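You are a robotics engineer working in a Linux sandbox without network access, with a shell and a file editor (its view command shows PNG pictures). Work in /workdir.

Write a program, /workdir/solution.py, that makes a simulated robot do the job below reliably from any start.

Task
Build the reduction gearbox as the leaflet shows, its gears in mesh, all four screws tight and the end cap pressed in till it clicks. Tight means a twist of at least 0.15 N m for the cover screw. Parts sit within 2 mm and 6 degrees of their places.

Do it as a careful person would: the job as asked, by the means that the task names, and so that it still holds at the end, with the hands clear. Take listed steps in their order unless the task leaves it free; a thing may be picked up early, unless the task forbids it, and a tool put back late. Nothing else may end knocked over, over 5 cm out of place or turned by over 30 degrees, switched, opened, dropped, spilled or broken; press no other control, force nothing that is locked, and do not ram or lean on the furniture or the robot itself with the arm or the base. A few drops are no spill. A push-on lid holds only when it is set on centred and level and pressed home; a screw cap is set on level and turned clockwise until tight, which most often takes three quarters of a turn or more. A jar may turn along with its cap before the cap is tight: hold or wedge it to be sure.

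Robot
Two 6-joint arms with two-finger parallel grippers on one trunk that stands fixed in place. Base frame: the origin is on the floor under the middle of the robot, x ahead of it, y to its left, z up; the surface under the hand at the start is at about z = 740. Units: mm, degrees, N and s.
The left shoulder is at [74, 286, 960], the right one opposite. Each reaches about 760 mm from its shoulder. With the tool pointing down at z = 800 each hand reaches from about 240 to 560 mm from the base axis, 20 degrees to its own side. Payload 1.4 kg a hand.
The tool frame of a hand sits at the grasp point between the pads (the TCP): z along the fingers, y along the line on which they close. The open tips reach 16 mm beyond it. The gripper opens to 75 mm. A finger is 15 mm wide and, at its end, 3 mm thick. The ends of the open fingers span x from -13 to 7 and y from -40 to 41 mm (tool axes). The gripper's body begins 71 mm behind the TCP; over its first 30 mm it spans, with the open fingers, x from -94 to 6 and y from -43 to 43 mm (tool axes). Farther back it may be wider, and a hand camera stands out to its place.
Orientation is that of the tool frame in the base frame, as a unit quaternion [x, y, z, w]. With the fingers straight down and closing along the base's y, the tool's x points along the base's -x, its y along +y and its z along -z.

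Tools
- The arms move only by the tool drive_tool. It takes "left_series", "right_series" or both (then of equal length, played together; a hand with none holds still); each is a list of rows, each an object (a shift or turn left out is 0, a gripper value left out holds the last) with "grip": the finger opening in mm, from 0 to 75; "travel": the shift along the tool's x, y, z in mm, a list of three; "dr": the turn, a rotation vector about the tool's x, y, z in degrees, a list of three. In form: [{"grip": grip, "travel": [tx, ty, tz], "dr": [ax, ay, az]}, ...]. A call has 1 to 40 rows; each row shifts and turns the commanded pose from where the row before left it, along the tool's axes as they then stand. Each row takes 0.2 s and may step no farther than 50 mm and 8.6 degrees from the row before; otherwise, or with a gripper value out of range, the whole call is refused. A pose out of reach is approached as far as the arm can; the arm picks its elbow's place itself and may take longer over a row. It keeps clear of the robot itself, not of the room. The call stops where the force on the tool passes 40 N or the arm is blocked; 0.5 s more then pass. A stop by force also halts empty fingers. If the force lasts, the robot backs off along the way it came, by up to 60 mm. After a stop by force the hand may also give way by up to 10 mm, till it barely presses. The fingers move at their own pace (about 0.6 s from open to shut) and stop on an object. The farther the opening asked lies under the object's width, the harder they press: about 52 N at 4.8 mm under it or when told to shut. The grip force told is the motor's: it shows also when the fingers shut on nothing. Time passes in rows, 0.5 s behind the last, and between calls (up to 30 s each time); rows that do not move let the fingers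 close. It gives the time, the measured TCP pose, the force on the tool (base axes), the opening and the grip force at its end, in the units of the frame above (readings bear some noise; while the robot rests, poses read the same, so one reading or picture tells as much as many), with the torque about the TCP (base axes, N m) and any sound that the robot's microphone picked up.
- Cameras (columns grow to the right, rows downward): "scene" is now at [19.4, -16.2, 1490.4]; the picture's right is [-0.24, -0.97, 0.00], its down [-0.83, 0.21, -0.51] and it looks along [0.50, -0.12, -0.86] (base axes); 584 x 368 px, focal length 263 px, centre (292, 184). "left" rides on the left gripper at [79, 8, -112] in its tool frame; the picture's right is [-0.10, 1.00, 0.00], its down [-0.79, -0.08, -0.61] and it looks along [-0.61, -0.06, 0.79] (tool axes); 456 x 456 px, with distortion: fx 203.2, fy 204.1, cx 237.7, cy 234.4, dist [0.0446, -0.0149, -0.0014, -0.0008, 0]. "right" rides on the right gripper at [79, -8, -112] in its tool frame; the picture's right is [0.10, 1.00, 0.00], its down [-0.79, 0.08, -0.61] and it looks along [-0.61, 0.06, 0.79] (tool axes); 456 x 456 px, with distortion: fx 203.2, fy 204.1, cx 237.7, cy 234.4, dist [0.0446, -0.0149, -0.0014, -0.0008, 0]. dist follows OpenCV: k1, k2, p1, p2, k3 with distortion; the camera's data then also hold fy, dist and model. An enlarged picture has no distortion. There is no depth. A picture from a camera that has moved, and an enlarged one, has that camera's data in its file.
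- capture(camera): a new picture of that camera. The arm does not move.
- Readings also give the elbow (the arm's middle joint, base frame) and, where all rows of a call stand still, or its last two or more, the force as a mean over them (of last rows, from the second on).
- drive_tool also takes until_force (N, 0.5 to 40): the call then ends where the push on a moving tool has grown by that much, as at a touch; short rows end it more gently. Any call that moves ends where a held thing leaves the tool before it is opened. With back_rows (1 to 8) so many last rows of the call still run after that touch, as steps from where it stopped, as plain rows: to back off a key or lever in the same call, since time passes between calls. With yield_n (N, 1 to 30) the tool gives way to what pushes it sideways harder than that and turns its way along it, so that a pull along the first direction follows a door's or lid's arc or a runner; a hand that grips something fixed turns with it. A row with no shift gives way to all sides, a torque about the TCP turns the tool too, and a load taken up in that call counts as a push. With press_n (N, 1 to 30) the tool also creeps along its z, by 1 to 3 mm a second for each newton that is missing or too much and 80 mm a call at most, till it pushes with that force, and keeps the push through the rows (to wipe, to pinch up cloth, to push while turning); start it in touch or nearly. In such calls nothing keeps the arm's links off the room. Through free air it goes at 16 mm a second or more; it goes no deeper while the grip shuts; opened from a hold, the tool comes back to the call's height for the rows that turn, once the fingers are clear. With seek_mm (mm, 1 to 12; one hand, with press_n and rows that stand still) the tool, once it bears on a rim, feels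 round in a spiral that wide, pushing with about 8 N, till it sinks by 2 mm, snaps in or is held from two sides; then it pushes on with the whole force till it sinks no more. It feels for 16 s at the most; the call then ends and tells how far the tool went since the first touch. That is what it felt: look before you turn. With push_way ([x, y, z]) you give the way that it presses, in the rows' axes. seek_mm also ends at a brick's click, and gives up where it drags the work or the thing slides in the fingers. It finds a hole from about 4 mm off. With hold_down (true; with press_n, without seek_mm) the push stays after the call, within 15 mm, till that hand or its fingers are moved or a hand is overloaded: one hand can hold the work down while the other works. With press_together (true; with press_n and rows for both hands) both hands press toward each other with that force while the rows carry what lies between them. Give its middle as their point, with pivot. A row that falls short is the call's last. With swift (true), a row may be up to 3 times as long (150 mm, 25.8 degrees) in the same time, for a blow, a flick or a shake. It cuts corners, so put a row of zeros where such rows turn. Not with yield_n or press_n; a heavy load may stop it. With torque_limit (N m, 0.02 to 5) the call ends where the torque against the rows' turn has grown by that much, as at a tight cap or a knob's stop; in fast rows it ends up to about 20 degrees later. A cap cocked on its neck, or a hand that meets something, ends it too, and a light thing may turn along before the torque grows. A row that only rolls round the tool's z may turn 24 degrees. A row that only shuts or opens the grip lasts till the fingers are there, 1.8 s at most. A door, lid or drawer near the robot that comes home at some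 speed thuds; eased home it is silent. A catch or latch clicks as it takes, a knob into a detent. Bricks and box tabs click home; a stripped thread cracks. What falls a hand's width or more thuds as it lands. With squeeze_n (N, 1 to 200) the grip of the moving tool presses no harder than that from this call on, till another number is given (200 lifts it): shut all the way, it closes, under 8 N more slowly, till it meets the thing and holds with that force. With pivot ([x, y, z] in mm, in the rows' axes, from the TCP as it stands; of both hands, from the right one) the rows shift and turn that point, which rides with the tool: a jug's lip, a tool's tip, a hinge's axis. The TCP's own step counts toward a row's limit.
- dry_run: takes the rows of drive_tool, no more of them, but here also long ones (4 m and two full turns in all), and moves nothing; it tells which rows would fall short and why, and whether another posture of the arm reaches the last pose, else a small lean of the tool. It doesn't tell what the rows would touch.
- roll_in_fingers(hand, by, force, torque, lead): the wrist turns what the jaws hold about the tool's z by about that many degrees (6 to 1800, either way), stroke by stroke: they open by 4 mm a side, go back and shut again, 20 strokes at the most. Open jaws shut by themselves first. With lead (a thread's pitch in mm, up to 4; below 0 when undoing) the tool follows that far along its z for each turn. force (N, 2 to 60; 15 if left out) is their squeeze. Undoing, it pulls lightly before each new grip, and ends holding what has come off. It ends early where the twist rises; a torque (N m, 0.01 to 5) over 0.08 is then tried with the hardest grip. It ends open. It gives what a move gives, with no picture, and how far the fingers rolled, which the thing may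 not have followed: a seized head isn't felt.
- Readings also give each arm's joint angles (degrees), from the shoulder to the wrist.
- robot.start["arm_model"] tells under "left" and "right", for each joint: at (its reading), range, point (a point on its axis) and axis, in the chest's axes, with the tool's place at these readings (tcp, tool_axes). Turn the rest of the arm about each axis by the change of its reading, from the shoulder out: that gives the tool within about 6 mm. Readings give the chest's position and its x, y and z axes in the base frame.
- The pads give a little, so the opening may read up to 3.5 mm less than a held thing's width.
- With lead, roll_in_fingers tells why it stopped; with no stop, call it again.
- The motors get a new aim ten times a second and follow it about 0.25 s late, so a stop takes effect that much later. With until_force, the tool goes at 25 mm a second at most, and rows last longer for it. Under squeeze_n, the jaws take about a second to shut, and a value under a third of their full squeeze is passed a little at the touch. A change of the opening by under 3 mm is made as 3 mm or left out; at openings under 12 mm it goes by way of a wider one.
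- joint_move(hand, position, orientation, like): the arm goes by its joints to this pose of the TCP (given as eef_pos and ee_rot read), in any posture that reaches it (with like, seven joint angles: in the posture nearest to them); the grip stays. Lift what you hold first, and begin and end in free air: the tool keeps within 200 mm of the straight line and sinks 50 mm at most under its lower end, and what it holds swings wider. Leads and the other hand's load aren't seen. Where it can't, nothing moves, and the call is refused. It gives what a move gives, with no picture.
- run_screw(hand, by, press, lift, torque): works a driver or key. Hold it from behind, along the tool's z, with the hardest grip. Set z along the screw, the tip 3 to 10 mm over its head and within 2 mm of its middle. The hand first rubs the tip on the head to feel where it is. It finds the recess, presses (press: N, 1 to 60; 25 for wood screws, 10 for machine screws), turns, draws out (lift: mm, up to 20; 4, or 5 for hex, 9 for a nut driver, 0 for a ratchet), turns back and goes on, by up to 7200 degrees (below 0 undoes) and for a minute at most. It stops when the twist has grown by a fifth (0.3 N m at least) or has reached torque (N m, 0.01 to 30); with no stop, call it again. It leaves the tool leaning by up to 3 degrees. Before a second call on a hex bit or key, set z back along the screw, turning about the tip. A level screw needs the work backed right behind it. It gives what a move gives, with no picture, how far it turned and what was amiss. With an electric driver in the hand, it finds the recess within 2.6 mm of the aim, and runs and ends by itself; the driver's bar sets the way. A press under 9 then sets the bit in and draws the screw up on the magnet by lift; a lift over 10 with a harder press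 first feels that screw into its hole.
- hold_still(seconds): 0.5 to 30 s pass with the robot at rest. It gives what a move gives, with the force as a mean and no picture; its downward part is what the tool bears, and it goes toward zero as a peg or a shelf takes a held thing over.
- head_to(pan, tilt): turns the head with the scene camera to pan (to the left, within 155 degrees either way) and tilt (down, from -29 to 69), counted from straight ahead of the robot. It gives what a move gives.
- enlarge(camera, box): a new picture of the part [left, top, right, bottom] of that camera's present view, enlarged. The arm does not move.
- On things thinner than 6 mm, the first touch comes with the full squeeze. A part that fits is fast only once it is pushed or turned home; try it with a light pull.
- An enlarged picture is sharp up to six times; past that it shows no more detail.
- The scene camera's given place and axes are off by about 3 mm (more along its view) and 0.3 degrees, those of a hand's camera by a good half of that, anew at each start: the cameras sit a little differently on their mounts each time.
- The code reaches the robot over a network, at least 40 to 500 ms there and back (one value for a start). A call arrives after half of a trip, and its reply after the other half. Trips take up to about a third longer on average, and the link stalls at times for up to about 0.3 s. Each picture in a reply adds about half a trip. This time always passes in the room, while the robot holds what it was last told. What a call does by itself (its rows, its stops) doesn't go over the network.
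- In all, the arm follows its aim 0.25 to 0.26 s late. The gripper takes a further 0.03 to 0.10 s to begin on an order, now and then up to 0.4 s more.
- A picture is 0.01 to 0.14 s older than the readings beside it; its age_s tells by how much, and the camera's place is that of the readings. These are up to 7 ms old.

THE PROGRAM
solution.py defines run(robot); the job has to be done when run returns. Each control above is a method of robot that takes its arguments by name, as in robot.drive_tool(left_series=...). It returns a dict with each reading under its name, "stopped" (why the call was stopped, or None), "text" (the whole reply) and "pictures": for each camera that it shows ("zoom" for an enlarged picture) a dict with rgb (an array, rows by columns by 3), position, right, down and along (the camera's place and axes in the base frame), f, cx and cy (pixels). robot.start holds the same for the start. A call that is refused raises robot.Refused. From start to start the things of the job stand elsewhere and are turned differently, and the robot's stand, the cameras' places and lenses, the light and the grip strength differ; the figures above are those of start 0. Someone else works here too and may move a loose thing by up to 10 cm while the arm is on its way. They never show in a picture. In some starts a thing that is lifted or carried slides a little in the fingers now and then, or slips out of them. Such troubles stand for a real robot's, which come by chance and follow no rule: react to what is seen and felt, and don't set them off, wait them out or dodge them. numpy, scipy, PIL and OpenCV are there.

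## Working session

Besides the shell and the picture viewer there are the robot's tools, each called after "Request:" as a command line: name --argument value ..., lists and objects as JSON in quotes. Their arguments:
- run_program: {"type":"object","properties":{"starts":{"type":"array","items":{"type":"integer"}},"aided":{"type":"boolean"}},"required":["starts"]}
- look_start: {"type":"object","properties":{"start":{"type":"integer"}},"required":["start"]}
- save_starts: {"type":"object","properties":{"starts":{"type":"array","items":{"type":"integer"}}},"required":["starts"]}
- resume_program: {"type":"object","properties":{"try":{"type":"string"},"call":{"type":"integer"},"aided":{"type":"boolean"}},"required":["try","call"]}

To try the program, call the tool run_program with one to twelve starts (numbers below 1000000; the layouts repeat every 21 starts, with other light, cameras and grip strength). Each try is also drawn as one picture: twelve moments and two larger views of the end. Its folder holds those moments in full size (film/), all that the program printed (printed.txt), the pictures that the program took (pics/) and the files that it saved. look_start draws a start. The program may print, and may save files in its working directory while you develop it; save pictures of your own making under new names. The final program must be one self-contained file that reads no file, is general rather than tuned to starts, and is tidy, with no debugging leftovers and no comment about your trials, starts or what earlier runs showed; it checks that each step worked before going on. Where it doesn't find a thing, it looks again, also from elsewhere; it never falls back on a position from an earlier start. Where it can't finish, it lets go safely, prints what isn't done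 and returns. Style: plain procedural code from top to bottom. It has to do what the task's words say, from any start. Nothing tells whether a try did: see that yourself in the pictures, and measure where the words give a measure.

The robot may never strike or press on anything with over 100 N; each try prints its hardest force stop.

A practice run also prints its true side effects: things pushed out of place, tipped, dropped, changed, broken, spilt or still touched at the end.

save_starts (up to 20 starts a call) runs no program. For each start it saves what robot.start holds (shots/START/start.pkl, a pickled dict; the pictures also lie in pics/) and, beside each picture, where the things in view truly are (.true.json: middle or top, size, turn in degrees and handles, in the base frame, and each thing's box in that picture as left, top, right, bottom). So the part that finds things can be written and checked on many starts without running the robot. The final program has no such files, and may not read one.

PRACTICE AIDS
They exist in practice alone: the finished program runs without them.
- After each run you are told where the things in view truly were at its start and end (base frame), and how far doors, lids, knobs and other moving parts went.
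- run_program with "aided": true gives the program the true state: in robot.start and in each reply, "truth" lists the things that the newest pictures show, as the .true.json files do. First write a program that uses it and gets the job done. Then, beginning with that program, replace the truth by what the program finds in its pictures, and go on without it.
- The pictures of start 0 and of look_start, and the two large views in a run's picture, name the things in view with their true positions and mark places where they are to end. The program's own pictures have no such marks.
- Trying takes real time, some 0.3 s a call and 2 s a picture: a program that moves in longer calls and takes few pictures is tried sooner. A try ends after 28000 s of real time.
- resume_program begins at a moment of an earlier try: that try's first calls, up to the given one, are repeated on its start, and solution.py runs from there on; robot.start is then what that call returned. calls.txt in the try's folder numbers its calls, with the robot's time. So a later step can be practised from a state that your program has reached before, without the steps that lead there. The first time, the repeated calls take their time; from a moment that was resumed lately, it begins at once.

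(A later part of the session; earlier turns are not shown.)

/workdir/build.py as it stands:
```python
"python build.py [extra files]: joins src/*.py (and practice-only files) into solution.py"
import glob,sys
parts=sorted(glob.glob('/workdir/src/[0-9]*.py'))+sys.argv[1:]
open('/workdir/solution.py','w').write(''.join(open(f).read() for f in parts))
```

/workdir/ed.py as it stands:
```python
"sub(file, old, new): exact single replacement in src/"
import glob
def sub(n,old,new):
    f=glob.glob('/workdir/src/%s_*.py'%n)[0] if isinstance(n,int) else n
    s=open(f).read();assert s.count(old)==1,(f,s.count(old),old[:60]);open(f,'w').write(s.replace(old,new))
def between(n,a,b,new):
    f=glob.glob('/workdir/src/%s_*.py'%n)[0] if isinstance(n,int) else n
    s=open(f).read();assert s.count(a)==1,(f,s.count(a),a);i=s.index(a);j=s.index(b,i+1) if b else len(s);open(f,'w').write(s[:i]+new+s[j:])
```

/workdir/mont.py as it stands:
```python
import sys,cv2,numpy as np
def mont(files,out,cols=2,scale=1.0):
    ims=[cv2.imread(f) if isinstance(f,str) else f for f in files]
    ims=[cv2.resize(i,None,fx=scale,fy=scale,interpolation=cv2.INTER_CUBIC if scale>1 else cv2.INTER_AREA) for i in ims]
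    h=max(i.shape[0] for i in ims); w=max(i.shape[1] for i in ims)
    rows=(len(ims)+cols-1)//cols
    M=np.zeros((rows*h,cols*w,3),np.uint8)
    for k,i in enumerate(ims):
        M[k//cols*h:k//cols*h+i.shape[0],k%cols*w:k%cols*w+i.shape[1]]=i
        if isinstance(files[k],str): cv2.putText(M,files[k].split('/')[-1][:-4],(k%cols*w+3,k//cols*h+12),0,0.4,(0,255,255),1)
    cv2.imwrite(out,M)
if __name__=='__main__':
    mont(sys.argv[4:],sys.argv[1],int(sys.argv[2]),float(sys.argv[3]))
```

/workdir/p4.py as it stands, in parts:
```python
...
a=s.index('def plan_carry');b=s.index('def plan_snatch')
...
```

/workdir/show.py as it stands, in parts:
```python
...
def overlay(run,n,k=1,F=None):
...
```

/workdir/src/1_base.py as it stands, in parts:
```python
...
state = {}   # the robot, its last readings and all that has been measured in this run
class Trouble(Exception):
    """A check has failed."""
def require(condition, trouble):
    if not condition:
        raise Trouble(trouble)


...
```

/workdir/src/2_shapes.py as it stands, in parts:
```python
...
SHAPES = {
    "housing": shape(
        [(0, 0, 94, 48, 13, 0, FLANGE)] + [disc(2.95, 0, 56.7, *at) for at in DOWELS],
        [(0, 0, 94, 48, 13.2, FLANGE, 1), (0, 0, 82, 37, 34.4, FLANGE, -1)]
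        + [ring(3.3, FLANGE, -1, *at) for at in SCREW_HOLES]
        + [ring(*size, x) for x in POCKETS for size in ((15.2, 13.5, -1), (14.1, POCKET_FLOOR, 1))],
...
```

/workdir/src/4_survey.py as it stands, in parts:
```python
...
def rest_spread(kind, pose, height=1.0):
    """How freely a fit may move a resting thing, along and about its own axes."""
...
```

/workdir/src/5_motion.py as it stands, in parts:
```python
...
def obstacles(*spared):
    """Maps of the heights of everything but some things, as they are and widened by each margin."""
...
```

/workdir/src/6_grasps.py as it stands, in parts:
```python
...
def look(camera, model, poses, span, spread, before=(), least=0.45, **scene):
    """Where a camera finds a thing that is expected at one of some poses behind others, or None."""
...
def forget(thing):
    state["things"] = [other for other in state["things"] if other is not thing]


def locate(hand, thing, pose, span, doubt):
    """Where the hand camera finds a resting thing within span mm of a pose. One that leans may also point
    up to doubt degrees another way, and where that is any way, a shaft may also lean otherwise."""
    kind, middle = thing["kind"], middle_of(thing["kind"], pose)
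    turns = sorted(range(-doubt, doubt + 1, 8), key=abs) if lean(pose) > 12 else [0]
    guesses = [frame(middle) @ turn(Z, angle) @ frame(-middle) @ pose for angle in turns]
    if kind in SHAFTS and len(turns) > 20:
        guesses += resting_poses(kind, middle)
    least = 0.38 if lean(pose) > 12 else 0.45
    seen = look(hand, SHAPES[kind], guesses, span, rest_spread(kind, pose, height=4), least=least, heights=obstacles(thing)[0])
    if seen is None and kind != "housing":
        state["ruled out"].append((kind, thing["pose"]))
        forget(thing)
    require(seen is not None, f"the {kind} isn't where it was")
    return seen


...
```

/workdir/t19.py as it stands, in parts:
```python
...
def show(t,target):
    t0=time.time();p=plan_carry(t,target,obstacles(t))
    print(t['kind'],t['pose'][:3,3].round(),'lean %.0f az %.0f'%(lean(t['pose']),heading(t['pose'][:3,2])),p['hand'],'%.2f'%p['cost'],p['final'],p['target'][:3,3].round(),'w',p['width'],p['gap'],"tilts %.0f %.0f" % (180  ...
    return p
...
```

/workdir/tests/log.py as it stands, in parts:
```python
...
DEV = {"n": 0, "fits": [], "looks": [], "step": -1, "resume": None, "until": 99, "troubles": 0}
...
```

```bash
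cd /workdir && cat src/3_vision.py src/4_survey.py
```

```text
# ---------------------------------------------------------------- fitting outlines to pictures

REACHES = (8, 5, 3, 2.5, 2.5)   # how many pixels from a model's edge a fit looks, round by round


def pixels(view, points):
    """Where points of the base frame lie in a view."""
    local = apply(inv(view["pose"]), points)
    return local[..., :2] / np.maximum(local[..., 2:], 1) * view["f"] + view["centre"]


def on_level(view, pixel, height):
    """The points at a height that lie behind pixels."""
    flat = (np.asarray(pixel, float) - view["centre"]) / view["f"]
    rays = np.concatenate([flat, np.ones_like(flat[..., :1])], -1) @ view["pose"][:3, :3].T
    eye = view["pose"][:3, 3]
    return eye + rays * (height - eye[2]) / np.minimum(rays[..., 2:], -1e-3)


def sample(image, at):
    if not at.size:
        return np.zeros(at.shape[:-1] + image.shape[2:])
    flat = at.reshape(len(at), -1, 2).astype("f4")
    values = cv2.remap(image, flat[..., 0], flat[..., 1], cv2.INTER_LINEAR, borderMode=cv2.BORDER_REPLICATE)
    return values.reshape(at.shape[:-1] + image.shape[2:])


def as_view(picture):
    axes = np.column_stack([picture["right"], picture["down"], picture["along"]])
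    rgb = cv2.GaussianBlur(np.asarray(picture["rgb"], "f4"), (0, 0), 0.7)
    return {"rgb": rgb, "f": picture["f"], "centre": np.array([picture["cx"], picture["cy"]]) - 0.5,
            "pose": frame(picture["position"], Rotation.from_matrix(axes).as_matrix()),
            "free": np.ones(rgb.shape[:2], "f4")}


def hide(view, points):
    """Marks what lies behind the hull of these points as hidden in a view."""
    hull = cv2.convexHull(np.clip(pixels(view, points), -9000, 9000).astype("i4"))
    cv2.fillConvexPoly(view["free"], hull, 0)
    cv2.polylines(view["free"], [hull], True, 0, 7)
    view.pop("slopes", None)


def hide_thing(view, kind, pose):
    for block in SHAPES[kind]["blocks"]:
        hide(view, apply(pose, block_points(block, 4)))


def enlarged(camera, whole, middle, share):
    """A picture of a share of a camera's whole view, round a pixel of it."""
    size = np.array(whole["rgb"].shape[1::-1], float)
    half = size / 2 * np.clip(share, 1 / 6, 1)
    middle = np.clip(middle, half, size - half)
    box = np.r_[middle - half, middle + half].tolist()
    return as_view(call("enlarge", camera=camera, box=box)["pictures"]["zoom"])


def zoom(camera, whole, points):
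    at = pixels(whole, points)
    return enlarged(camera, whole, (at.min(0) + at.max(0)) / 2, (np.ptp(at, axis=0) / whole["rgb"].shape[1::-1]).max())


def camera_view(camera, points):
    """What a camera sees round the points, with the camera where it truly is and the hands marked as hidden."""
    lens = state["lens"][camera]
    pose = tool(camera) @ state["mount"][camera] if camera in SIDE else state["head error"] @ lens["pose"]
    view = dict(zoom(camera, dict(lens, pose=pose), points), pose=pose)
    for hand in [camera] if camera in SIDE else SIDE:
        for side in (1, -1):
            finger = finger_points(opening(hand), side)
            for part in (finger[:, 2] >= -11, finger[:, 2] <= -9):
                hide(view, apply(tool(hand), finger[part]))
        for block in [(-44, 0, 51, 60, 5, -75, -56)] if camera == hand else body_blocks(hand):
            hide(view, apply(tool(hand), block_points(block, 20)))
        if camera != hand:
            elbow, wrist = state["read"][hand + "_elbow"], apply(tool(hand), [-44.2, 0, -200])
            hide(view, np.vstack([joint + block_points(disc(48, -40, 40), 20) for joint in (elbow, wrist)]))
    return view


def surround(model, pose, margin):
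    """Points that enclose a thing with a margin."""
    points = apply(pose, model["points"][::3])
    return np.vstack([points + margin * way for way in (X, -X, Y, -Y)])


def visible_edges(view, model, pose, exact=False):
    """The model's edge points that the camera can see, their pixels, normals there and polarities.
    A view may bring a map of the heights of other things that stand in its way."""
    eye = apply(inv(pose), view["pose"][:3, 3])
    points, tangents, polarity = [model["points"]], [model["tangents"]], [model["polarity"]]
    for radius, bottom, top in model.get("rods", ()):
        z = np.arange(bottom + 0.5, top, 1.0)
        for side in (1, -1):
            angle = np.arctan2(eye[1], eye[0]) + side * np.arccos(min(radius / norm(eye[:2]), 1))
            points.append(np.c_[0 * z + radius * np.cos(angle), 0 * z + radius * np.sin(angle), z])
            tangents.append(np.tile(side * Z, (len(z), 1)))
            polarity.append(0 * z)
    points, tangents, polarity = np.vstack(points), np.vstack(tangents), np.concatenate(polarity)
    at = pixels(view, apply(pose, points))
    along = pixels(view, apply(pose, points + 0.1 * tangents)) - at
    normals = along[:, ::-1] * [-1, 1] / (norm(along, axis=1)[:, None] + 1e-12)
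    keep, steps = np.ones(len(points), bool), np.r_[0.8, 1.6, 2.6, 4:30:2, 30:90:4]
    rays = (eye - points) / norm(eye - points, axis=1)[:, None]
    if "heights" in view:
        sights = apply(pose, points[:, None] + steps[:, None] * rays[:, None])
        keep &= (sights[..., 2] > look_up(view["heights"], sights) - 2.5).all(1)
    if "dark" in model:
        steps = np.r_[steps, -steps] if model["dark"] else steps
        keep &= distance(model, points[:, None] + steps[:, None] * rays[:, None]).min(1) > -0.05
        chamfer = keep & (polarity == CHAMFER) & (exact and view["f"] > norm(eye))
        keep[chamfer] = distance(model, points[chamfer, None] - steps[:4, None] * rays[chamfer, None]).min(1) > -0.05
        polarity = np.where(polarity == CHAMFER, 0, polarity)
        if model["dark"]:
            aside = 0.6 * np.c_[normals, 0 * polarity] @ (inv(pose) @ view["pose"])[:3, :3].T
            depth = distance(model, (points + aside)[:, None] + steps[:, None] * rays[:, None]).min(1)
            polarity = np.where(depth > 0, -1, 1)
    keep = np.flatnonzero(keep)
    if np.ptp(points[:, 0]) > 100:   # the far edges of a large thing crowd together and would outvote the near ones
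        keep = keep[np.sort(np.unique(np.round(at[keep] / 3) @ [1, 1j], return_index=True)[1])]
    return points[keep], at[keep], normals[keep], polarity[keep]


def in_sight(view, at):
    inside = ((at > 3) & (at < np.array(view["rgb"].shape[1::-1]) - 4)).all(1)
    return inside & (sample(view["free"], at[:, None])[:, 0] > 0.5)


def nearest_edges(view, at, normals, polarity, reach):
    """Along each normal: the offset of the likeliest edge in the picture, and a weight for it."""
    offsets = np.arange(-reach - 1.5, reach + 1.6, 0.5)
    line = at[:, None] + offsets[:, None] * normals[:, None]
    profile = sum(sample(view["rgb"], line + k * normals[:, None, ::-1] * [-1, 1]) for k in (-1, 0, 1)) / 3
    slope, offsets = profile[:, 2:] - profile[:, :-2], offsets[1:-1]
    strength = norm(slope, axis=2) * (slope.sum(2) * polarity[:, None] <= 0)
    peaks = (strength[:, 1:-1] >= strength[:, :-2]) & (strength[:, 1:-1] > strength[:, 2:])
    score = peaks * np.sqrt(strength[:, 1:-1]) * np.exp(-(offsets[1:-1] / reach) ** 2)
    rows, top = np.arange(len(at)), score.argmax(1) + 1
    before, peak, after = (strength[rows, top + k] for k in (-1, 0, 1))
    contrast = peak / (profile[rows, top + 1].mean(1) + 30) * (score.max(1) > 0)
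    between = 0.25 * (before - after) / np.minimum(before - 2 * peak + after, -1e-6)
    return offsets[top] + np.clip(between, -0.5, 0.5), np.clip((contrast - 0.035) / 0.12, 0, 1)


def fit(view, model, pose, spread, reaches=REACHES):
    """Refines a pose so that the model's edges meet the picture's, within a spread of six numbers
    along and about the model's axes. Gives the pose and the share of edge points that match."""
    start, stiffness = pose, np.diag(1 / np.square(spread))
    for reach in reaches:
        points, at, normals, polarity = visible_edges(view, model, pose, exact=reach < 4)
        seen = in_sight(view, at)
        if seen.sum() < max(12, 0.25 * len(seen)):
            return start, 0.0
        points, at, normals, polarity = points[seen], at[seen], normals[seen], polarity[seen]
        offsets, trust = nearest_edges(view, at, normals, polarity, reach)
        goals = at + offsets[:, None] * normals
        for _ in range(4):
            relative = inv(view["pose"]) @ pose
            local = apply(relative, points)
            errors = ((goals - pixels(view, apply(pose, points))) * normals).sum(1)
            slope = np.c_[normals, -(normals * local[:, :2]).sum(1) / local[:, 2]] * view["f"] / local[:, 2:]
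            slope = slope @ relative[:3, :3]
            slope = np.c_[slope, np.radians(np.cross(points, slope))]
            weighted = slope.T * trust / (1 + (4 * errors / reach) ** 2) ** 2
            pull = weighted @ errors + stiffness @ untwist(inv(pose) @ start)
            pose = pose @ twist(np.linalg.solve(weighted @ slope + stiffness, pull))
    return pose, float(np.mean((abs(errors) < 1.2) & (trust > 0.1)))


def slope_maps(view):
    """At half size, how plainly the picture has an edge of each of 16 directions, with either polarity or its own."""
    if "slopes" not in view:
        small = cv2.GaussianBlur(cv2.pyrDown(np.log(view["rgb"] + 30)), (0, 0), 0.8)
        shown = cv2.erode(cv2.resize(view["free"], small.shape[1::-1]), np.ones((3, 3)))
        dx, dy = (np.moveaxis(cv2.Sobel(small, -1, k, 1 - k), 2, 0) * shown / 8 for k in (1, 0))
        maps = []
        for angle in np.arange(8, dtype="f4") * np.pi / 8:
            across, along = dx * np.cos(angle) + dy * np.sin(angle), dx * np.sin(angle) - dy * np.cos(angle)
            maps.append(np.clip([abs(across).sum(0), -across.sum(0), across.sum(0)] - 0.7 * abs(along).sum(0), 0, 0.2))
        view["slopes"] = [(either, own) for either, own, _ in maps] + [(either, own) for either, _, own in maps]
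    return view["slopes"]


def search(view, model, poses, span):
    """Slides each pose by up to span mm across and down the picture: level, where the camera looks steeply.
    Gives the best places, best first."""
    slopes, found = slope_maps(view), []
    for pose in poses:
        points, at, normals, polarity = visible_edges(view, model, pose)
        chosen = np.arange(0, len(at), len(at) // 150 + 1)
        points, middle = apply(pose, points), apply(pose, model["points"].mean(0))
        depth = apply(inv(view["pose"]), middle)[2]
        if view["pose"][2, 3] - middle[2] > depth / 2:
            strides = on_level(view, pixels(view, middle) + 2 * np.eye(2), middle[2]) - middle
        else:
            strides = 2 * view["pose"][:3, :2].T * depth / view["f"]
        far = (span / norm(strides, axis=1)).astype(int) + 1
        flows = np.stack([pixels(view, points + stride) - at for stride in strides], -1) / 2
        bins = np.round(heading(normals * np.where(polarity < 0, -1, 1)[:, None]) / 22.5).astype(int) % 16
        votes = np.zeros(2 * far[::-1] + 1, "f4")
        for k in chosen:
            votes += cv2.warpAffine(slopes[bins[k]][int(polarity[k] != 0)], np.c_[flows[k], at[k] / 2 - flows[k] @ far],
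                                    votes.shape[::-1], flags=cv2.INTER_NEAREST | cv2.WARP_INVERSE_MAP)
        shift = np.array(np.unravel_index(votes.argmax(), votes.shape))[::-1] - far
        found.append((votes.max() / max(len(chosen), 1), frame(shift @ strides) @ pose))
    return [pose for _, pose in sorted(found, key=lambda item: -item[0])]


def best(fits):
    return max(fits, key=lambda result: result[1])


def match(view, model, poses, span, spread, reaches=REACHES):
    """The best fit of a model near any of these poses, and its quality."""
    return best(fit(view, model, pose, spread, reaches) for pose in search(view, model, poses, span)[:3])


def recoloured(view, rgb):
    """A view with another picture, which may be grey."""
    return dict(view, rgb=np.maximum(rgb.reshape(*view["free"].shape, -1), np.zeros(3)).astype("f4"))


def recognise(view, model, poses, span, spread):
    """Like match, by what tells a thing best: a bearing by the red of its seal, other things by their colours made
    stronger, a screw with the blue racks made bright, and a shiny shaft that isn't upright first by its silhouette."""
    rgb, large = view["rgb"], np.ptp(model["points"][:, 0]) > 100
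    strong = 3 * rgb - 2 * rgb.mean(2, keepdims=True)
    if model is SHAPES["screw"]:
        strong += 5 * np.maximum(rgb[..., 2:] - 1.1 * rgb[..., 1:2], 0)
    vivid = recoloured(view, rgb @ [2, -1, -1] if model is SHAPES["bearing"] else strong)
    fits = [match(vivid, model, poses, span, spread, (14, 10) + REACHES if large else REACHES)]
    if not large:
        fits.append(fit(vivid, model, poses[0], spread))
    if "silhouette" in model and lean(poses[0]) > 12:
        logs = np.log(rgb + 6)
        red, green, blue = np.moveaxis(logs - np.median(logs, axis=(0, 1)), -1, 0)
        matness = recoloured(view, np.maximum(200 - 900 * np.hypot(red - green, blue - green), 20))
        for pose in search(matness, model["silhouette"], poses, span)[:5]:
            pose = fit(matness, model["silhouette"], pose, spread, (20, 14, 8, 5, 4))[0]
            fits.append(fit(vivid, model, pose, np.minimum(spread, 3), REACHES[1:]))
    return best(fits)


# ---------------------------------------------------------------- the map of the bench
# The map is a view from the head straight down, with one pixel to a millimetre of the bench.

MAP_CORNER, MAP_SIZE = np.array([920, 700]), (740, 1400)
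TILES = [(385, 370), (385, 0), (385, -390), (670, 390), (670, 0), (670, -410)]
RACK_TOP, RACK_SCREW_FOOT = BENCH + 13, BENCH + 4
RESTING_LEANS = {"bearing": (), "cap": (180,), "screw": (78, 180), "pinion": (90, 63, 105),
                 "output": (21, 90, 113), "cluster": (37, 46, 90, 143)}


def cell(points):
    """Column and row in the map under points."""
    return (MAP_CORNER - np.asarray(points)[..., :2])[..., ::-1]


def look_up(grid, points):
    at = np.round(cell(points)).astype(int)
    return grid[np.clip(at[..., 1], 0, MAP_SIZE[0] - 1), np.clip(at[..., 0], 0, MAP_SIZE[1] - 1)]


def paint(grid, points, value, lower=False):
    """Raises (or lowers) the map to a value within the hull of the points."""
    hull = cv2.convexHull(np.clip(np.round(cell(points)), 0, np.array(MAP_SIZE[::-1]) - 1).astype("i4"))
    left, top, width, height = cv2.boundingRect(hull)
    inside = cv2.fillConvexPoly(np.zeros((height, width), "u1"), hull - np.int32([left, top]), 1) > 0
    part = grid[top:top + height, left:left + width]
    part[inside] = (np.minimum if lower else np.maximum)(part[inside], value)


def round_kernel(radius):
    return cv2.getStructuringElement(cv2.MORPH_ELLIPSE, (2 * radius + 1, 2 * radius + 1))


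def blobs(mask, least, join=0):
    """The pixels of each connected patch of at least so many, largest first."""
    _, labels, stats, _ = cv2.connectedComponentsWithStats(cv2.dilate(mask.astype("u1"), round_kernel(join)))
    patches = [np.argwhere((labels == k) & mask)[:, ::-1] for k in np.flatnonzero(stats[:, 4] >= least) if k]
    return sorted((patch for patch in patches if len(patch) >= least), key=len, reverse=True)


def stitch(tiles):
    eye = tiles[0]["pose"][:3, 3]
    view = {"f": eye[2] - BENCH, "centre": cell(eye), "pose": frame(eye, np.column_stack([-Y, -X, -Z])),
            "rgb": np.zeros(MAP_SIZE + (3,), "f4")}
    ground = on_level(view, np.indices(MAP_SIZE).transpose(1, 2, 0)[..., ::-1], BENCH)
    border = np.zeros(MAP_SIZE)
    for tile in tiles:
        at = pixels(tile, ground)
        inner = np.minimum(at, np.array(tile["rgb"].shape[1::-1]) - 1 - at).min(-1) * sample(tile["free"], at)
        view["rgb"][inner > border] = sample(tile["rgb"], at)[inner > border]
        border = np.maximum(border, inner)
    view["free"] = (border > 0).astype("f4")
    return view


def colours(view):
    """Masks of the colours that matter, judged against the mat's own colour."""
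    logs, middle = np.log(view["rgb"] + 6), np.s_[220:560:4, 300:1100:4]
    usual = np.median(logs[middle][view["free"][middle] > 0], axis=0)
    red, green, blue = np.moveaxis(logs - usual, -1, 0)
    light, warm, cool = (red + green + blue) / 3, red - green, blue - green
    mat, fixture = (abs(warm - 0.02) < 0.12) & (abs(cool) < 0.09) & (light > -1.1), cool > 0.4
    return {"mat": mat, "blue": fixture, "thing": ~mat & ~fixture, "black": ~fixture & (green < -0.85),
            "dark": ~mat & (cool < 0.55) & (green < -0.3),
            "red": (warm > 0.6) & (cool > -0.33 * warm), "brass": (warm > 0.2) & (cool < -0.33 * warm)}


def resting(kind, middle, leaning, azimuth, level=BENCH):
    """The pose of a thing that rests on a level with its middle over a point."""
    model = SHAPES[kind]
    centred = turn(Z, azimuth) @ turn(Y, leaning) @ frame([0, 0, -max(b[6] for b in model["blocks"]) / 2])
    lowest = min(apply(centred, block_points(block, 1))[:, 2].min() for block in model["blocks"])
    return frame([middle[0], middle[1], level - lowest]) @ centred


def resting_poses(kind, middle, level=BENCH):
    return [resting(kind, middle, leaning, azimuth, level) for leaning in RESTING_LEANS[kind]
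            for azimuth in np.arange(0.0, 360, 360 if leaning == 180 else 20)]


def middle_of(kind, pose):
    return apply(pose, [0, 0, max(block[6] for block in SHAPES[kind]["blocks"]) / 2])


def rest_spread(kind, pose, height=1.0):
    """How freely a fit may move a resting thing, along and about its own axes."""
    if kind in ("housing", "cover"):
        return 8, 8, height, 0.3 * height, 0.3 * height, 6
    if lean(pose) < 45 or lean(pose) > 170:
        tip = 4 if kind in SHAFTS or 2 < lean(pose) < 45 else 0.5
        return 6, 6, height, tip, tip, 0.01
    return height + 0.5, 6, 6, 10, 2 if kind == "screw" else 6, 0.01


def match_resting(view, kind, pose, span):
    return match(view, SHAPES[kind], [pose], span, rest_spread(kind, pose))


def silhouette(view, blocks, pose):
    inside = np.zeros(view["free"].shape, "u1")
    for block in blocks:
        at = np.round(pixels(view, apply(pose, block_points(block, 2))))
        cv2.fillConvexPoly(inside, cv2.convexHull(at.astype("i4")), 1)
    return inside > 0


def hide_clutter(view, masks):
    """Hides the leaflet and all else that reaches the map's far border. Gives the mat and the clutter's heights."""
    bare = np.zeros(MAP_SIZE, "u1")
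    patch = blobs(cv2.morphologyEx(masks["mat"].astype("u1"), cv2.MORPH_OPEN, round_kernel(3)) > 0, 1)[0]
    bare[tuple(patch.T[::-1])] = 1
    mat = cv2.fillConvexPoly(np.zeros(MAP_SIZE, "u1"), cv2.convexHull(patch.astype("i4")), 1)
    solid = cv2.morphologyEx(((1 - bare) * view["free"]).astype("u1"), cv2.MORPH_OPEN, np.ones((41, 41)))
    labels = cv2.connectedComponents(solid)[1]
    clutter = cv2.dilate((np.isin(labels, labels[:40]) * solid).astype("u1") * mat, round_kernel(6))
    view["free"] *= (1 - clutter) * mat
    return (mat > 0) & (clutter == 0), BENCH + np.minimum(4 * cv2.distanceTransform(clutter, cv2.DIST_L2, 3), 300)


def add_fixtures(view, masks, heights):
    """Enters the key, its stand and the racks in the heights, and hides their fittings. Gives the racks' tops."""
    for patch in blobs(masks["red"] & state["mat"], 700):
        bar = on_level(view, patch, BENCH + 100)
        paint(heights, bar, BENCH + 114)
        hide(view, bar)
    racks = np.zeros(MAP_SIZE, "u1")
    for patch in blobs(masks["blue"] & (view["free"] > 0), 900, join=6):
        top = RACK_TOP if np.ptp(patch[:, 0]) > 110 else BENCH + 40
        low, high = np.zeros(MAP_SIZE, "u1"), np.zeros(MAP_SIZE, "u1")
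        paint(low, on_level(view, patch, BENCH), 1)
        paint(high, on_level(view, patch, top - 3), 1)
        heights[(low & high) > 0] = np.maximum(heights[(low & high) > 0], top)
        if top == RACK_TOP:
            racks |= low
        else:
            hide(view, on_level(view, patch, BENCH))
    return racks > 0


def find_slab(view, model):
    """Where the gearbox or the loose cover stands on the bench, or None."""
    poses = [standing(560, -60, yaw) for yaw in np.arange(0, 180, 4.0)]
    pose, quality = match(view, model, poses, (480, 300), (8, 8, 3, 1, 1, 6))
    return standing(*pose[:2, 3], heading(pose[:3, 0])) if quality > 0.35 else None


def find_bearings(view, masks):
    radius = np.hypot(*np.indices((35, 35)) - 17)
    seal = ((radius > 8.5) & (radius < 12.3)).astype("f4")
    pattern = (seal - 1.5 * (radius < 6.5) - 0.5 * (radius > 14.5)) / seal.sum()
    votes = cv2.filter2D(masks["red"] * view["free"], -1, pattern.astype("f4"))
    found = []
    while votes.max() > 0.2:
        row, column = np.unravel_index(votes.argmax(), votes.shape)
        found.append(standing(*on_level(view, [column, row], BENCH + 8)[:2]))
        cv2.circle(votes, (int(column), int(row)), 22, 0, -1)
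    return found


def find_round(view, masks, kind, patch, racks):
    """The best pose of a round part at a patch of the map, upright or as it may lie, and a score for it."""
    mine, shown, blocks = np.zeros(MAP_SIZE, bool), view["free"] > 0, SHAPES[kind]["blocks"]
    mine[tuple(patch.T[::-1])] = True
    middle = on_level(view, patch.mean(0), BENCH + {"cap": 9, "screw": 7}.get(kind, 24))
    span = 22 if kind in SHAFTS else 8

    def scored(pose, quality):
        core = silhouette(view, [max(blocks, key=lambda block: block[2])], pose)
        filled = 1 - (core & masks["mat"]).sum() / max(core.sum(), 1)
        if kind == "screw":
            filled *= min(1, (core & masks["black"]).sum() / max(core.sum(), 1) / (0.2 if lean(pose) < 45 else 0.6))
        return pose, quality * filled * ((silhouette(view, blocks, pose) & mine).sum() / len(patch)) ** 0.5

    def centred(pose):
        moments = cv2.moments((silhouette(view, blocks, pose) & shown).astype("u1"))
        centre = np.array([moments["m10"], moments["m01"]]) / max(moments["m00"], 1)
        return frame(middle - on_level(view, centre, middle[2])) @ pose

    def likeness(pose):
        inside = silhouette(view, blocks, pose) & shown
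        return (inside & mine).sum() / (inside | mine).sum()

    fits = [(None, 0.0)]
    if kind != "screw":
        fits.append(scored(*match_resting(view, kind, standing(*middle[:2]), span)))
    elif racks[mine].mean() > 0.6:
        foot = frame([*on_level(view, patch.mean(0), RACK_SCREW_FOOT + 19)[:2], RACK_SCREW_FOOT])
        return scored(*match_resting(dict(view, heights=np.full(MAP_SIZE, RACK_TOP + 2)), kind, foot, span))
    if fits[-1][1] < 0.62 and kind in SHAFTS:
        poses = sorted(map(centred, resting_poses(kind, middle) + [standing(*middle[:2])]), key=likeness)[-8:]
        tried = [match_resting(view, kind, pose, 4) for pose in poses]
        fits.append(scored(*max(tried, key=lambda result: result[1] * likeness(result[0]) ** 2)))
    elif fits[-1][1] < 0.62:
        for pose in search(view, SHAPES[kind], resting_poses(kind, middle), span)[:6]:
            pose, score = scored(*fit(view, SHAPES[kind], pose, rest_spread(kind, pose)))
            fits.append((pose, score - 0.1 * (lean(pose) > 170)))
    return best(fits)


def find_loose(view, masks, wanted, racks):
    """The round parts that the map shows; wanted tells how many of each kind there should be."""
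    found = []

    def add(kind, pose):
        found.append({"kind": kind, "pose": pose})
        hide_thing(view, kind, pose)

    def likely(kind, pose):
        return not any(kind == other and norm((pose - empty)[:2, 3]) < 15 and abs(lean(pose) - lean(empty)) < 12
                       for other, empty in state["ruled out"])

    for pose in [pose for pose in find_bearings(view, masks) if likely("bearing", pose)][:wanted["bearing"]]:
        add("bearing", pose)
    for kind, colour, least, most in (("cluster", "brass", 500, 9000), ("output", "thing", 1600, 9000),
                                      ("cluster", "thing", 1600, 9000), ("cap", "dark", 500, 1900),
                                      ("pinion", "thing", 300, 3000), ("screw", "dark", 60, 700)):
        missing = wanted[kind] - [thing["kind"] for thing in found].count(kind)
        mask = cv2.morphologyEx((masks[colour] * view["free"]).astype("u1"), cv2.MORPH_OPEN, round_kernel(3)) > 0
        patches = [patch for patch in blobs(mask, least, join=3 * (colour == "thing"))
                   if len(patch) < most and max(norm(patch.mean(0) - cell(arm_base(hand))) < 790 for hand in SIDE)]
        fits = [find_round(view, masks, kind, patch, racks) for patch in patches[:10 * bool(missing)]]
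        fits = [(pose, score) for pose, score in fits if score > 0.35 and likely(kind, pose)]
        taken = []
        for pose, _ in sorted(fits, key=lambda result: -result[1]):
            if len(taken) < missing and all(norm(middle_of(kind, pose) - other) > 10 for other in taken):
                taken.append(middle_of(kind, pose))
                add(kind, pose)
    return found
```

```bash
cd /workdir && python - <<'E'
import show
from dev import *
old=show.files
show.files=lambda run:{k-8:v for k,v in old(run).items()}
mont([show.overlay('runs/044_start126',n,0.8) for n in (195,197,199,222,224,239)],'v/a.png',3,1)
E
```

```text
(no output)
```

View /workdir/v/a.png

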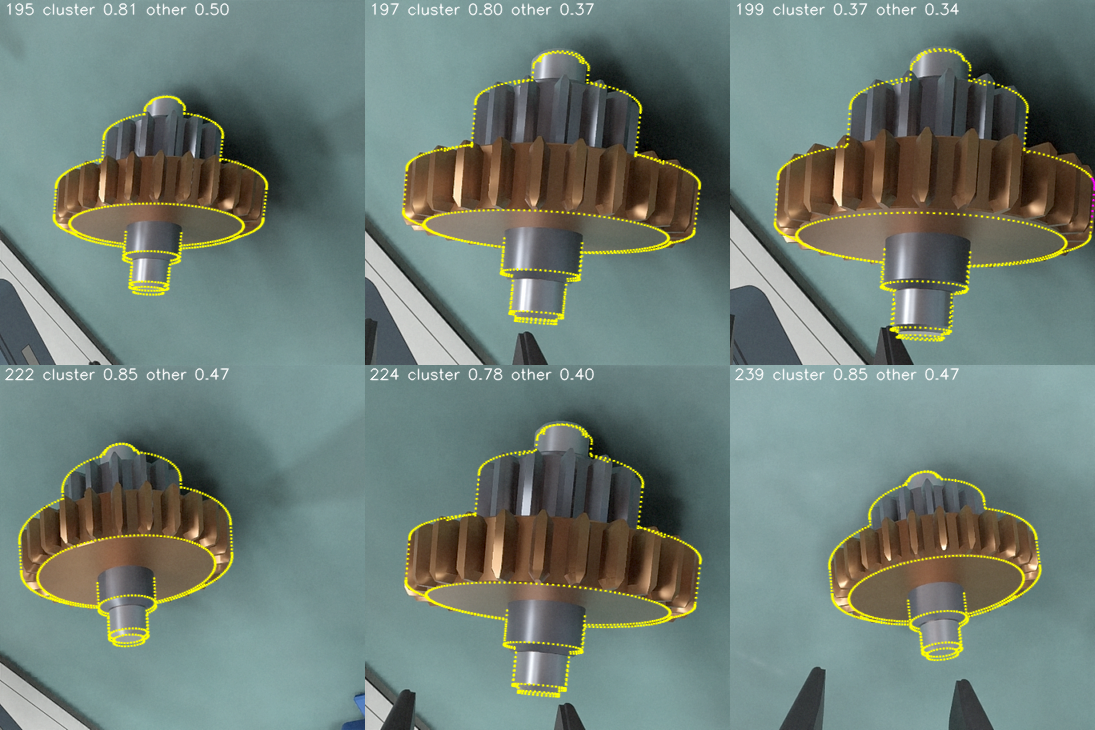

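```bash
cd /workdir && python - <<'E'
from ed import *
sub(6,'''    seen = look(hand, SHAPES[kind], guesses, span, rest_spread(kind, pose, height=4), least=least, heights=obstacles(thing)[0])
    if seen is None and kind != "housing":
        state["ruled out"].append((kind, thing["pose"]))
        forget(thing)
    require(seen is not None, f"the {kind} isn't where it was")
    return seen
''','''    for reach in (span, 14) if span < 14 else (span,):
        seen = look(hand, SHAPES[kind], guesses, reach, rest_spread(kind, pose, height=4), least=least, heights=obstacles(thing)[0])
        if seen is not None:
            return seen
    if kind != "housing":
        state["ruled out"].append((kind, thing["pose"]))
        forget(thing)
    raise Trouble(f"the {kind} isn't where it was")
''')
E
cat > tests/e.py <<'E'
DEV["resume"] = ("042_start141", 7)
E
python build.py tests/log.py tests/e.py
```

```text
(no output)
```

Request:
resume_program --try "042_start141" --call 272

```text
start 141: the program ran to its end; ended at 2143 s after 692 calls; force stops 0; side effects: none; picture: runs/045_start141/film.png
truly, at the start (base frame, mm): gearbox housing middle [492.0, -133.0, 769.0], turned -141.0 degrees; sealed bearing middle [543.0, 46.0, 744.0], turned 93.0 degrees; sealed bearing middle [412.0, 130.0, 744.0], turned 179.0 degrees; sealed bearing middle [526.0, 286.0, 744.0], turned 8.0 degrees; sealed bearing middle [700.0, 113.0, 744.0], turned 107.0 degrees; sealed bearing middle [597.0, 25.0, 744.0], turned -114.0 degrees; sealed bearing middle [491.0, 45.0, 744.0], turned 28.0 degrees; output shaft middle [503.0, 141.0, 780.0], turned -34.0 degrees; cluster gear shaft middle [653.0, -53.0, 768.0], turned 167.0 degrees; input pinion shaft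 middle [740.0, 232.0, 780.0], turned -36.0 degrees; gearbox cover middle [700.0, -443.0, 749.0], turned -176.0 degrees; end cap middle [582.0, -296.0, 746.0], turned 113.0 degrees; cover screw middle [735.0, -246.0, 745.0], turned 140.0 degrees; cover screw middle [450.0, -328.0, 756.0], turned -90.0 degrees; cover screw middle [471.0, -389.0, 745.0], turned -49.0 degrees; cover screw middle [469.0, -498.0, 745.0], turned -176.0 degrees
truly, at the end (base frame, mm): gearbox housing middle [443.0, -74.0, 769.0], turned -95.0 degrees; sealed bearing middle [443.0, -74.0, 751.0], turned 63.0 degrees; sealed bearing middle [439.0, -119.0, 800.0], turned 160.0 degrees; sealed bearing middle [447.0, -29.0, 800.0], turned -26.0 degrees; sealed bearing middle [443.0, -74.0, 800.0], turned 61.0 degrees; sealed bearing middle [447.0, -29.0, 751.0], turned -103.0 degrees; sealed bearing middle [439.0, -119.0, 751.0], turned 99.0 degrees; output shaft middle [447.0, -29.0, 788.0], turned -54.0 degrees; cluster gear shaft middle [444.0, -74.0, 776.0], turned 163.0 degrees; gearbox cover middle [443.0, -74.0, 799.0], turned -95.0 degrees; end cap middle [443.0, -74.0, 810.0], turned 154.0 degrees; cover screw middle [471.0, -157.0, 794.0], turned -87.0 degrees; cover screw middle [485.0, 2.0, 794.0], turned -25.0 degrees
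```

```bash
cd /workdir && python lg.py 045_141 | cut -c1-200 | head -80
```

```text
##### 045_141
[272 528s] STEP 7 cover
  [272 528s] SLIDE plan cover right 11.6 [ 710. -429.] -> [ 650. -309.] yaw 5 -> 5 w 8.5 at [-64. 2.] tilt 47 ['cap'] 6.5s
  [281 558s] SET DOWN [ 417. -478. 740.] lean 0
  [287 568s] SLIDE plan cover right 9.6 [ 710. -429.] -> [ 650. -309.] yaw 5 -> 5 w 8.5 at [-64. 2.] tilt 47 [] 5.6s
  [331 656s] WIGGLE from [0.9 1.5 2.9]
[336 667s] STEP 8 bearing [377 752s] STEP 9 bearing
  [377 752s] plan bearing [702. 126. 740.] lean 0 left cost 2.61 final w 28 gap 6 tilts 42 42 0.3s
  [409 825s] look l bearing q 0.38 None
[424 858s] STEP 10 bearing
  [440 902s] WIGGLE from [-0.3 0.5 3.9]
[462 948s] STEP 11 screw |11:T |1:T [543 1128s] STEP 12 screw
  [543 1128s] plan screw [ 463. -368. 744.] lean 79 left cost inf final w 13 gap 6 tilts -79 0 0.6s
  [543 1128s] plan screw [ 731. -235. 743.] lean 79 left cost inf final w 13 gap 6 tilts -79 0 0.5s
  [543 1128s] plan screw [ 474. -499. 744.] lean 79 right cost 4.41 stage [ 447. -572. 744.] lean 79 w 13 gap 6 tilts 1 1 2.0s
  [551 1149s] SET DOWN [ 447. -572. 744.] lean 79 |12:T |1:T
[635 1335s] STEP 13 screw
  [635 1335s] plan screw [ 463. -368. 744.] lean 79 left cost inf final w 13 gap 6 tilts -79 0 0.5s
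  [635 1335s] plan screw [ 731. -235. 743.] lean 79 left cost inf final w 13 gap 6 tilts -79 0 0.5s
  [635 1335s] SNATCH [ 463. -368. 743.] cost inf
  [635 1335s] RAKE plan [ 463. -368. 743.] cost 9.01 right [35. 0. 0.] tilt 15
  [635 1335s] SNATCH [ 731. -235. 743.] cost inf
  [635 1335s] RAKE plan [ 731. -235. 743.] cost 9.23 right [-60. 0. 0.] tilt 50
  [635 1335s] RAKE screw
  [644 1364s] RAKED [ 17.2 -14.3 0. ]
  [644 1364s] plan screw [ 487. -396. 743.] lean 78 right cost 3.79 final w 13 gap 6 tilts -36 42 0.7s |14:T |1:T
[739 1567s] STEP 14 screw
  [739 1567s] plan screw [ 731. -235. 743.] lean 78 left cost inf final w 13 gap 6 tilts -78 0 0.6s
  [739 1567s] SNATCH [ 731. -235. 743.] cost inf
  [739 1567s] RAKE plan [ 731. -235. 743.] cost 9.23 right [-60. 0. 0.] tilt 50
  [739 1567s] RAKE screw
  [744 1592s] look r screw q 0.31 None
  [750 1604s] RAKED [-18.1 -1.3 0. ]
  [750 1604s] plan screw [ 735. -230. 744.] lean 79 right cost 2.64 final w 13 gap 6 tilts 44 -35 0.5s
  [752 1609s] REPLAN
  [752 1609s] plan screw [ 736. -237. 743.] lean 76 left cost inf final w 13 gap 6 tilts -76 0 0.7s
  [752 1609s] SNATCH [ 736. -237. 743.] cost inf
  [752 1609s] RAKE plan [ 736. -237. 743.] cost 9.49 right [-60. 0. 0.] tilt 55
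  [752 1609s] RAKE screw
  [761 1630s] RAKED [-27.7 -2.8 0. ]
  [763 1635s] REPLAN
  [763 1635s] plan screw [ 735. -240. 743.] lean 75 left cost inf final w 13 gap 6 tilts -75 0 0.5s
  [763 1635s] SNATCH [ 735. -240. 743.] cost inf
  [763 1635s] RAKE plan [ 735. -240. 743.] cost 9.49 right [-60. 0. 0.] tilt 55
  [763 1635s] RAKE screw
  [772 1656s] RAKED [-25.1 -2.6 0. ]
  [774 1661s] REPLAN
  [774 1661s] plan screw [ 735. -241. 743.] lean 76 left cost inf final w 13 gap 6 tilts -76 0 0.4s
  [774 1661s] SNATCH [ 735. -241. 743.] cost inf
  [774 1661s] RAKE plan [ 735. -241. 743.] cost 9.49 right [-60. 0. 0.] tilt 55
  [774 1661s] RAKE screw
  [783 1681s] RAKED [-26.9 5.1 0. ]
  [785 1685s] REPLAN
  [785 1685s] TROUBLE the screw can't be brought to its place <fetch,f
  [792 1693s] plan screw [ 730. -233. 743.] lean 79 left cost inf final w 13 gap 6 tilts -79 0 0.5s
  [792 1693s] SNATCH [ 730. -233. 743.] cost 9.62 right 13.0 [ 4. 0. 15. 0. 132. 0.] [418. 181.]
  [792 1693s] RAKE plan [ 730. -233. 743.] cost 9.23 right [-60. 0. 0.] tilt 50
  [792 1693s] RAKE screw
  [801 1736s] RAKED [-7.2 7.1 0. ]
  [801 1736s] plan screw [ 725. -231. 744.] lean 79 left cost inf final w 13 gap 6 tilts -79 0 0.5s
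  [801 1736s] SNATCH [ 725. -231. 743.] cost 8.13 right 15 [ 13. 4. 15. 41. 127. -18.] [424. 179.]
  [801 1736s] RAKE plan [ 725. -231. 743.] cost 9.23 right [-60. 0. 0.] tilt 50
  [813 1755s] TROUBLE the fingers have missed the screw <pick,fetch,f
  [820 1762s] plan screw [ 712. -232. 743.] lean 79 left cost inf final w 13 gap 6 tilts -78 0 0.4s
  [820 1762s] SNATCH [ 712. -232. 743.] cost 7.35 right 25 [ 10. 6. 15. 83. 115. -33.] [430. 181.]
  [820 1762s] RAKE plan [ 712. -232. 743.] cost 8.87 right [-60. 0. 0.] tilt 42
  [831 1802s] SET DOWN [430. 181. 743.] lean 78 |12:T |1:T
[918 2004s] STEP 15 cap
  [959 2126s] HEARD snap
  [964 2143s] END built 15 troubles 2
```

View /workdir/runs/045_start141/film.png

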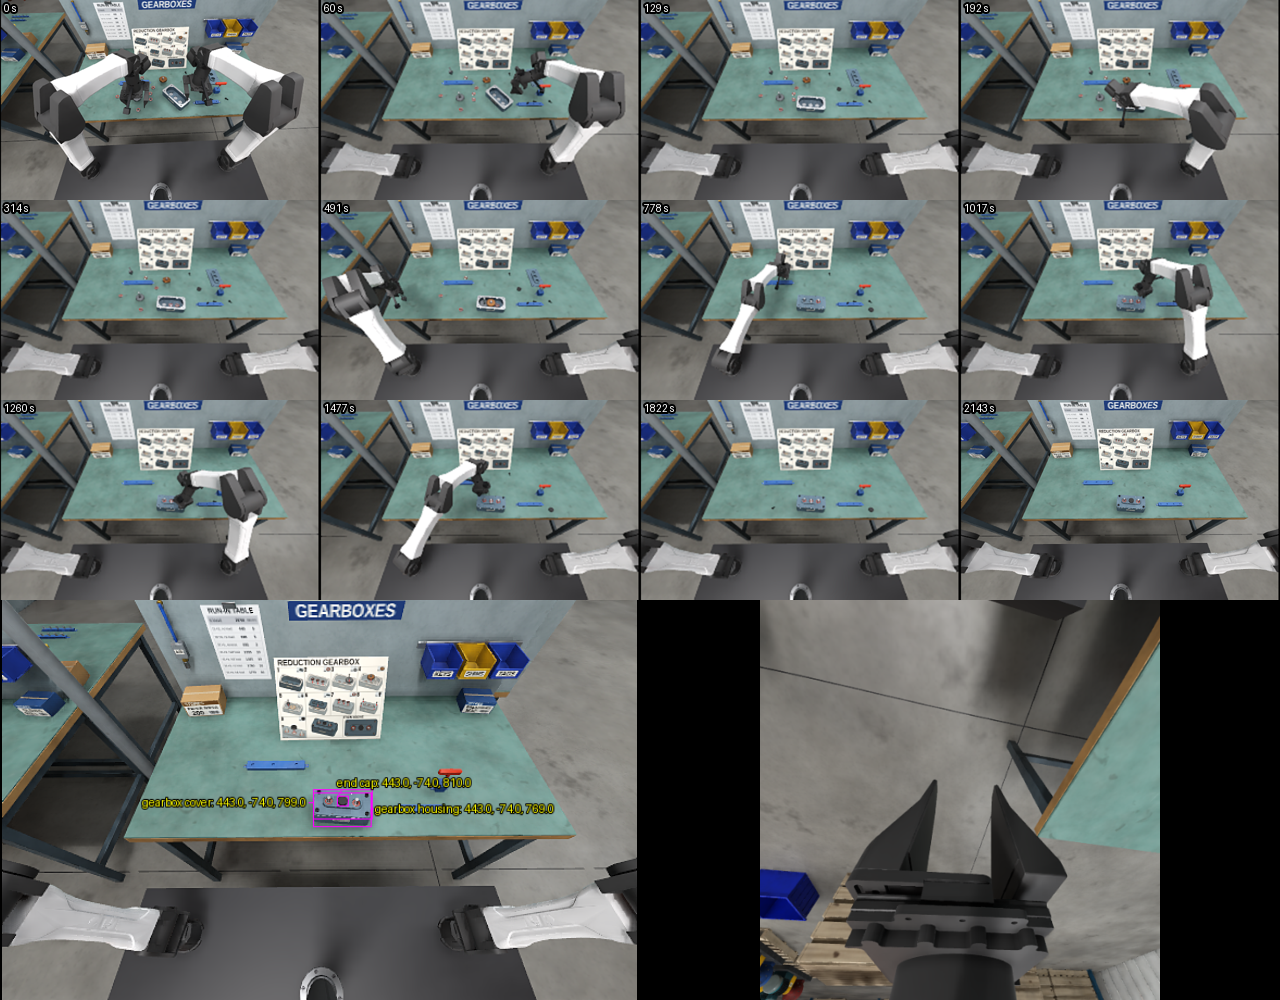

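```bash
cd /workdir && awk '/STEP 14/,/STEP 15/' runs/045_start141/log.txt | head -48 | cut -c1-190; python show.py 045_141 742 744 745 747 750 752 754 758 761 763 c5 k0.7
```

```text
[739 1567s] ==== STEP 14 screw
[739 1567s]  plan screw [ 731. -235.  743.] lean 78 left cost inf final w 13 gap 6 tilts -78 0 0.6s
[739 1567s]  SNATCH [ 731. -235.  743.] cost inf
[739 1567s]  RAKE plan [ 731. -235.  743.] cost 9.23 right [-60.   0.   0.] tilt 50
[739 1567s]  RAKE screw
[742 1589s]    look r screw q 0.80 [ 0.2 -1.7  3.6  0.4 -1.7  0. ]
[744 1592s]    look r screw q 0.31 None
[745 1592s]    look r screw q 0.68 [-0.9 -1.4  2.5  0.3  0.3  0. ]
[747 1595s]    look r screw q 0.79 [-1.6  1.  -4.8  0.3  1.9 -0. ]
[748 1597s]    strain [-0. -0. -2.  0.  0.  0.] at [ 740.7 -233.5  766.5] aim-here [3.9 1.5 3.3] -0.1 F [-7.4, -0.7, 2.3] open 0.0
[748 1597s]    strain [-0. -0. -2.  0.  0.  0.] at [ 740.7 -233.5  766.5] aim-here [-56.1   1.5   3.3] -0.1 F [-7.4, -0.7, 2.3] open 0.0
[750 1604s]    look r screw q 0.62 [  0.1  -0.8  34.6 172.1  -0.5 -34.8]
[750 1604s]  RAKED [-18.1  -1.3   0. ]
[750 1604s]  plan screw [ 735. -230.  744.] lean 79 right cost 2.64 final w 13 gap 6 tilts 44 -35 0.5s
[750 1604s]  PICK screw right
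[752 1609s]    look r screw q 0.81 [  0.7   7.    1.1 173.3  -1.1 -39.6]
[752 1609s]   REPLAN
[752 1609s]  plan screw [ 736. -237.  743.] lean 76 left cost inf final w 13 gap 6 tilts -76 0 0.7s
[752 1609s]  SNATCH [ 736. -237.  743.] cost inf
[752 1609s]  RAKE plan [ 736. -237.  743.] cost 9.49 right [-60.   0.   0.] tilt 55
[752 1609s]  RAKE screw
[754 1616s]    look r screw q 0.79 [-0.9  2.1  0.7  0.4  1.  -0. ]
[756 1618s]    look r screw q 0.70 [ 0.   0.4 -0.8  0.2 -0.6 -0. ]
[758 1620s]    look r screw q 0.71 [-0.2 -1.4 -0.8  0.1  0.2 -0. ]
[759 1622s]    strain [-0. -0. -2.  0.  0.  0.] at [ 745.5 -229.3  770.9] aim-here [ 0.1 -0.5 -3.6] -0.0 F [0.8, -0.1, 0.0] open 0.0
[759 1622s]    strain [-0. -0. -2.  0.  0.  0.] at [ 745.5 -229.3  770.9] aim-here [-59.9  -0.5  -3.6] -0.0 F [0.8, -0.1, 0.0] open 0.0
[761 1630s]    look r screw q 0.67 [  -0.5   -7.    26.2 -163.3    0.7   33.5]
[761 1630s]  RAKED [-27.7  -2.8   0. ]
[761 1630s]  plan screw [ 731. -235.  744.] lean 78 right cost 2.46 final w 13 gap 6 tilts 43 -35 0.6s
[761 1630s]  PICK screw right
[763 1635s]    look r screw q 0.80 [ -0.5   5.8  -3.6 163.2  -1.5 -38.3]
[763 1635s]   REPLAN
[763 1635s]  plan screw [ 735. -240.  743.] lean 75 left cost inf final w 13 gap 6 tilts -75 0 0.5s
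[763 1635s]  SNATCH [ 735. -240.  743.] cost inf
[763 1635s]  RAKE plan [ 735. -240.  743.] cost 9.49 right [-60.   0.   0.] tilt 55
[763 1635s]  RAKE screw
[765 1641s]    look r screw q 0.76 [ 0.2  0.2  0.1  0.5 -1.3 -0. ]
[767 1644s]    look r screw q 0.61 [-0.3  2.5  0.3  0.3  0.5 -0. ]
[769 1646s]    look r screw q 0.71 [-0.7  1.   0.1  0.1  1.  -0. ]
[770 1648s]    strain [-0. -0. -2.  0.  0.  0.] at [ 744.9 -230.9  771.2] aim-here [ 0.5  0.2 -3.7] -0.0 F [0.8, 0.6, 0.5] open 0.0
[770 1648s]    strain [-0. -0. -2.  0.  0.  0.] at [ 744.9 -230.9  771.2] aim-here [-59.5   0.2  -3.7] -0.0 F [0.8, 0.6, 0.5] open 0.0
[772 1656s]    look r screw q 0.58 [   0.4  -10.3   27.2 -162.    -1.1   33.4]
[772 1656s]  RAKED [-25.1  -2.6   0. ]
[772 1656s]  plan screw [ 733. -239.  744.] lean 78 right cost 2.50 final w 13 gap 6 tilts 43 -35 0.6s
[772 1656s]  PICK screw right
[774 1661s]    look r screw q 0.80 [  0.    2.9  -2.3 167.8   3.8 -38.9]
[774 1661s]   REPLAN
[774 1661s]  plan screw [ 735. -241.  743.] lean 76 left cost inf final w 13 gap 6 tilts -76 0 0.4s
```

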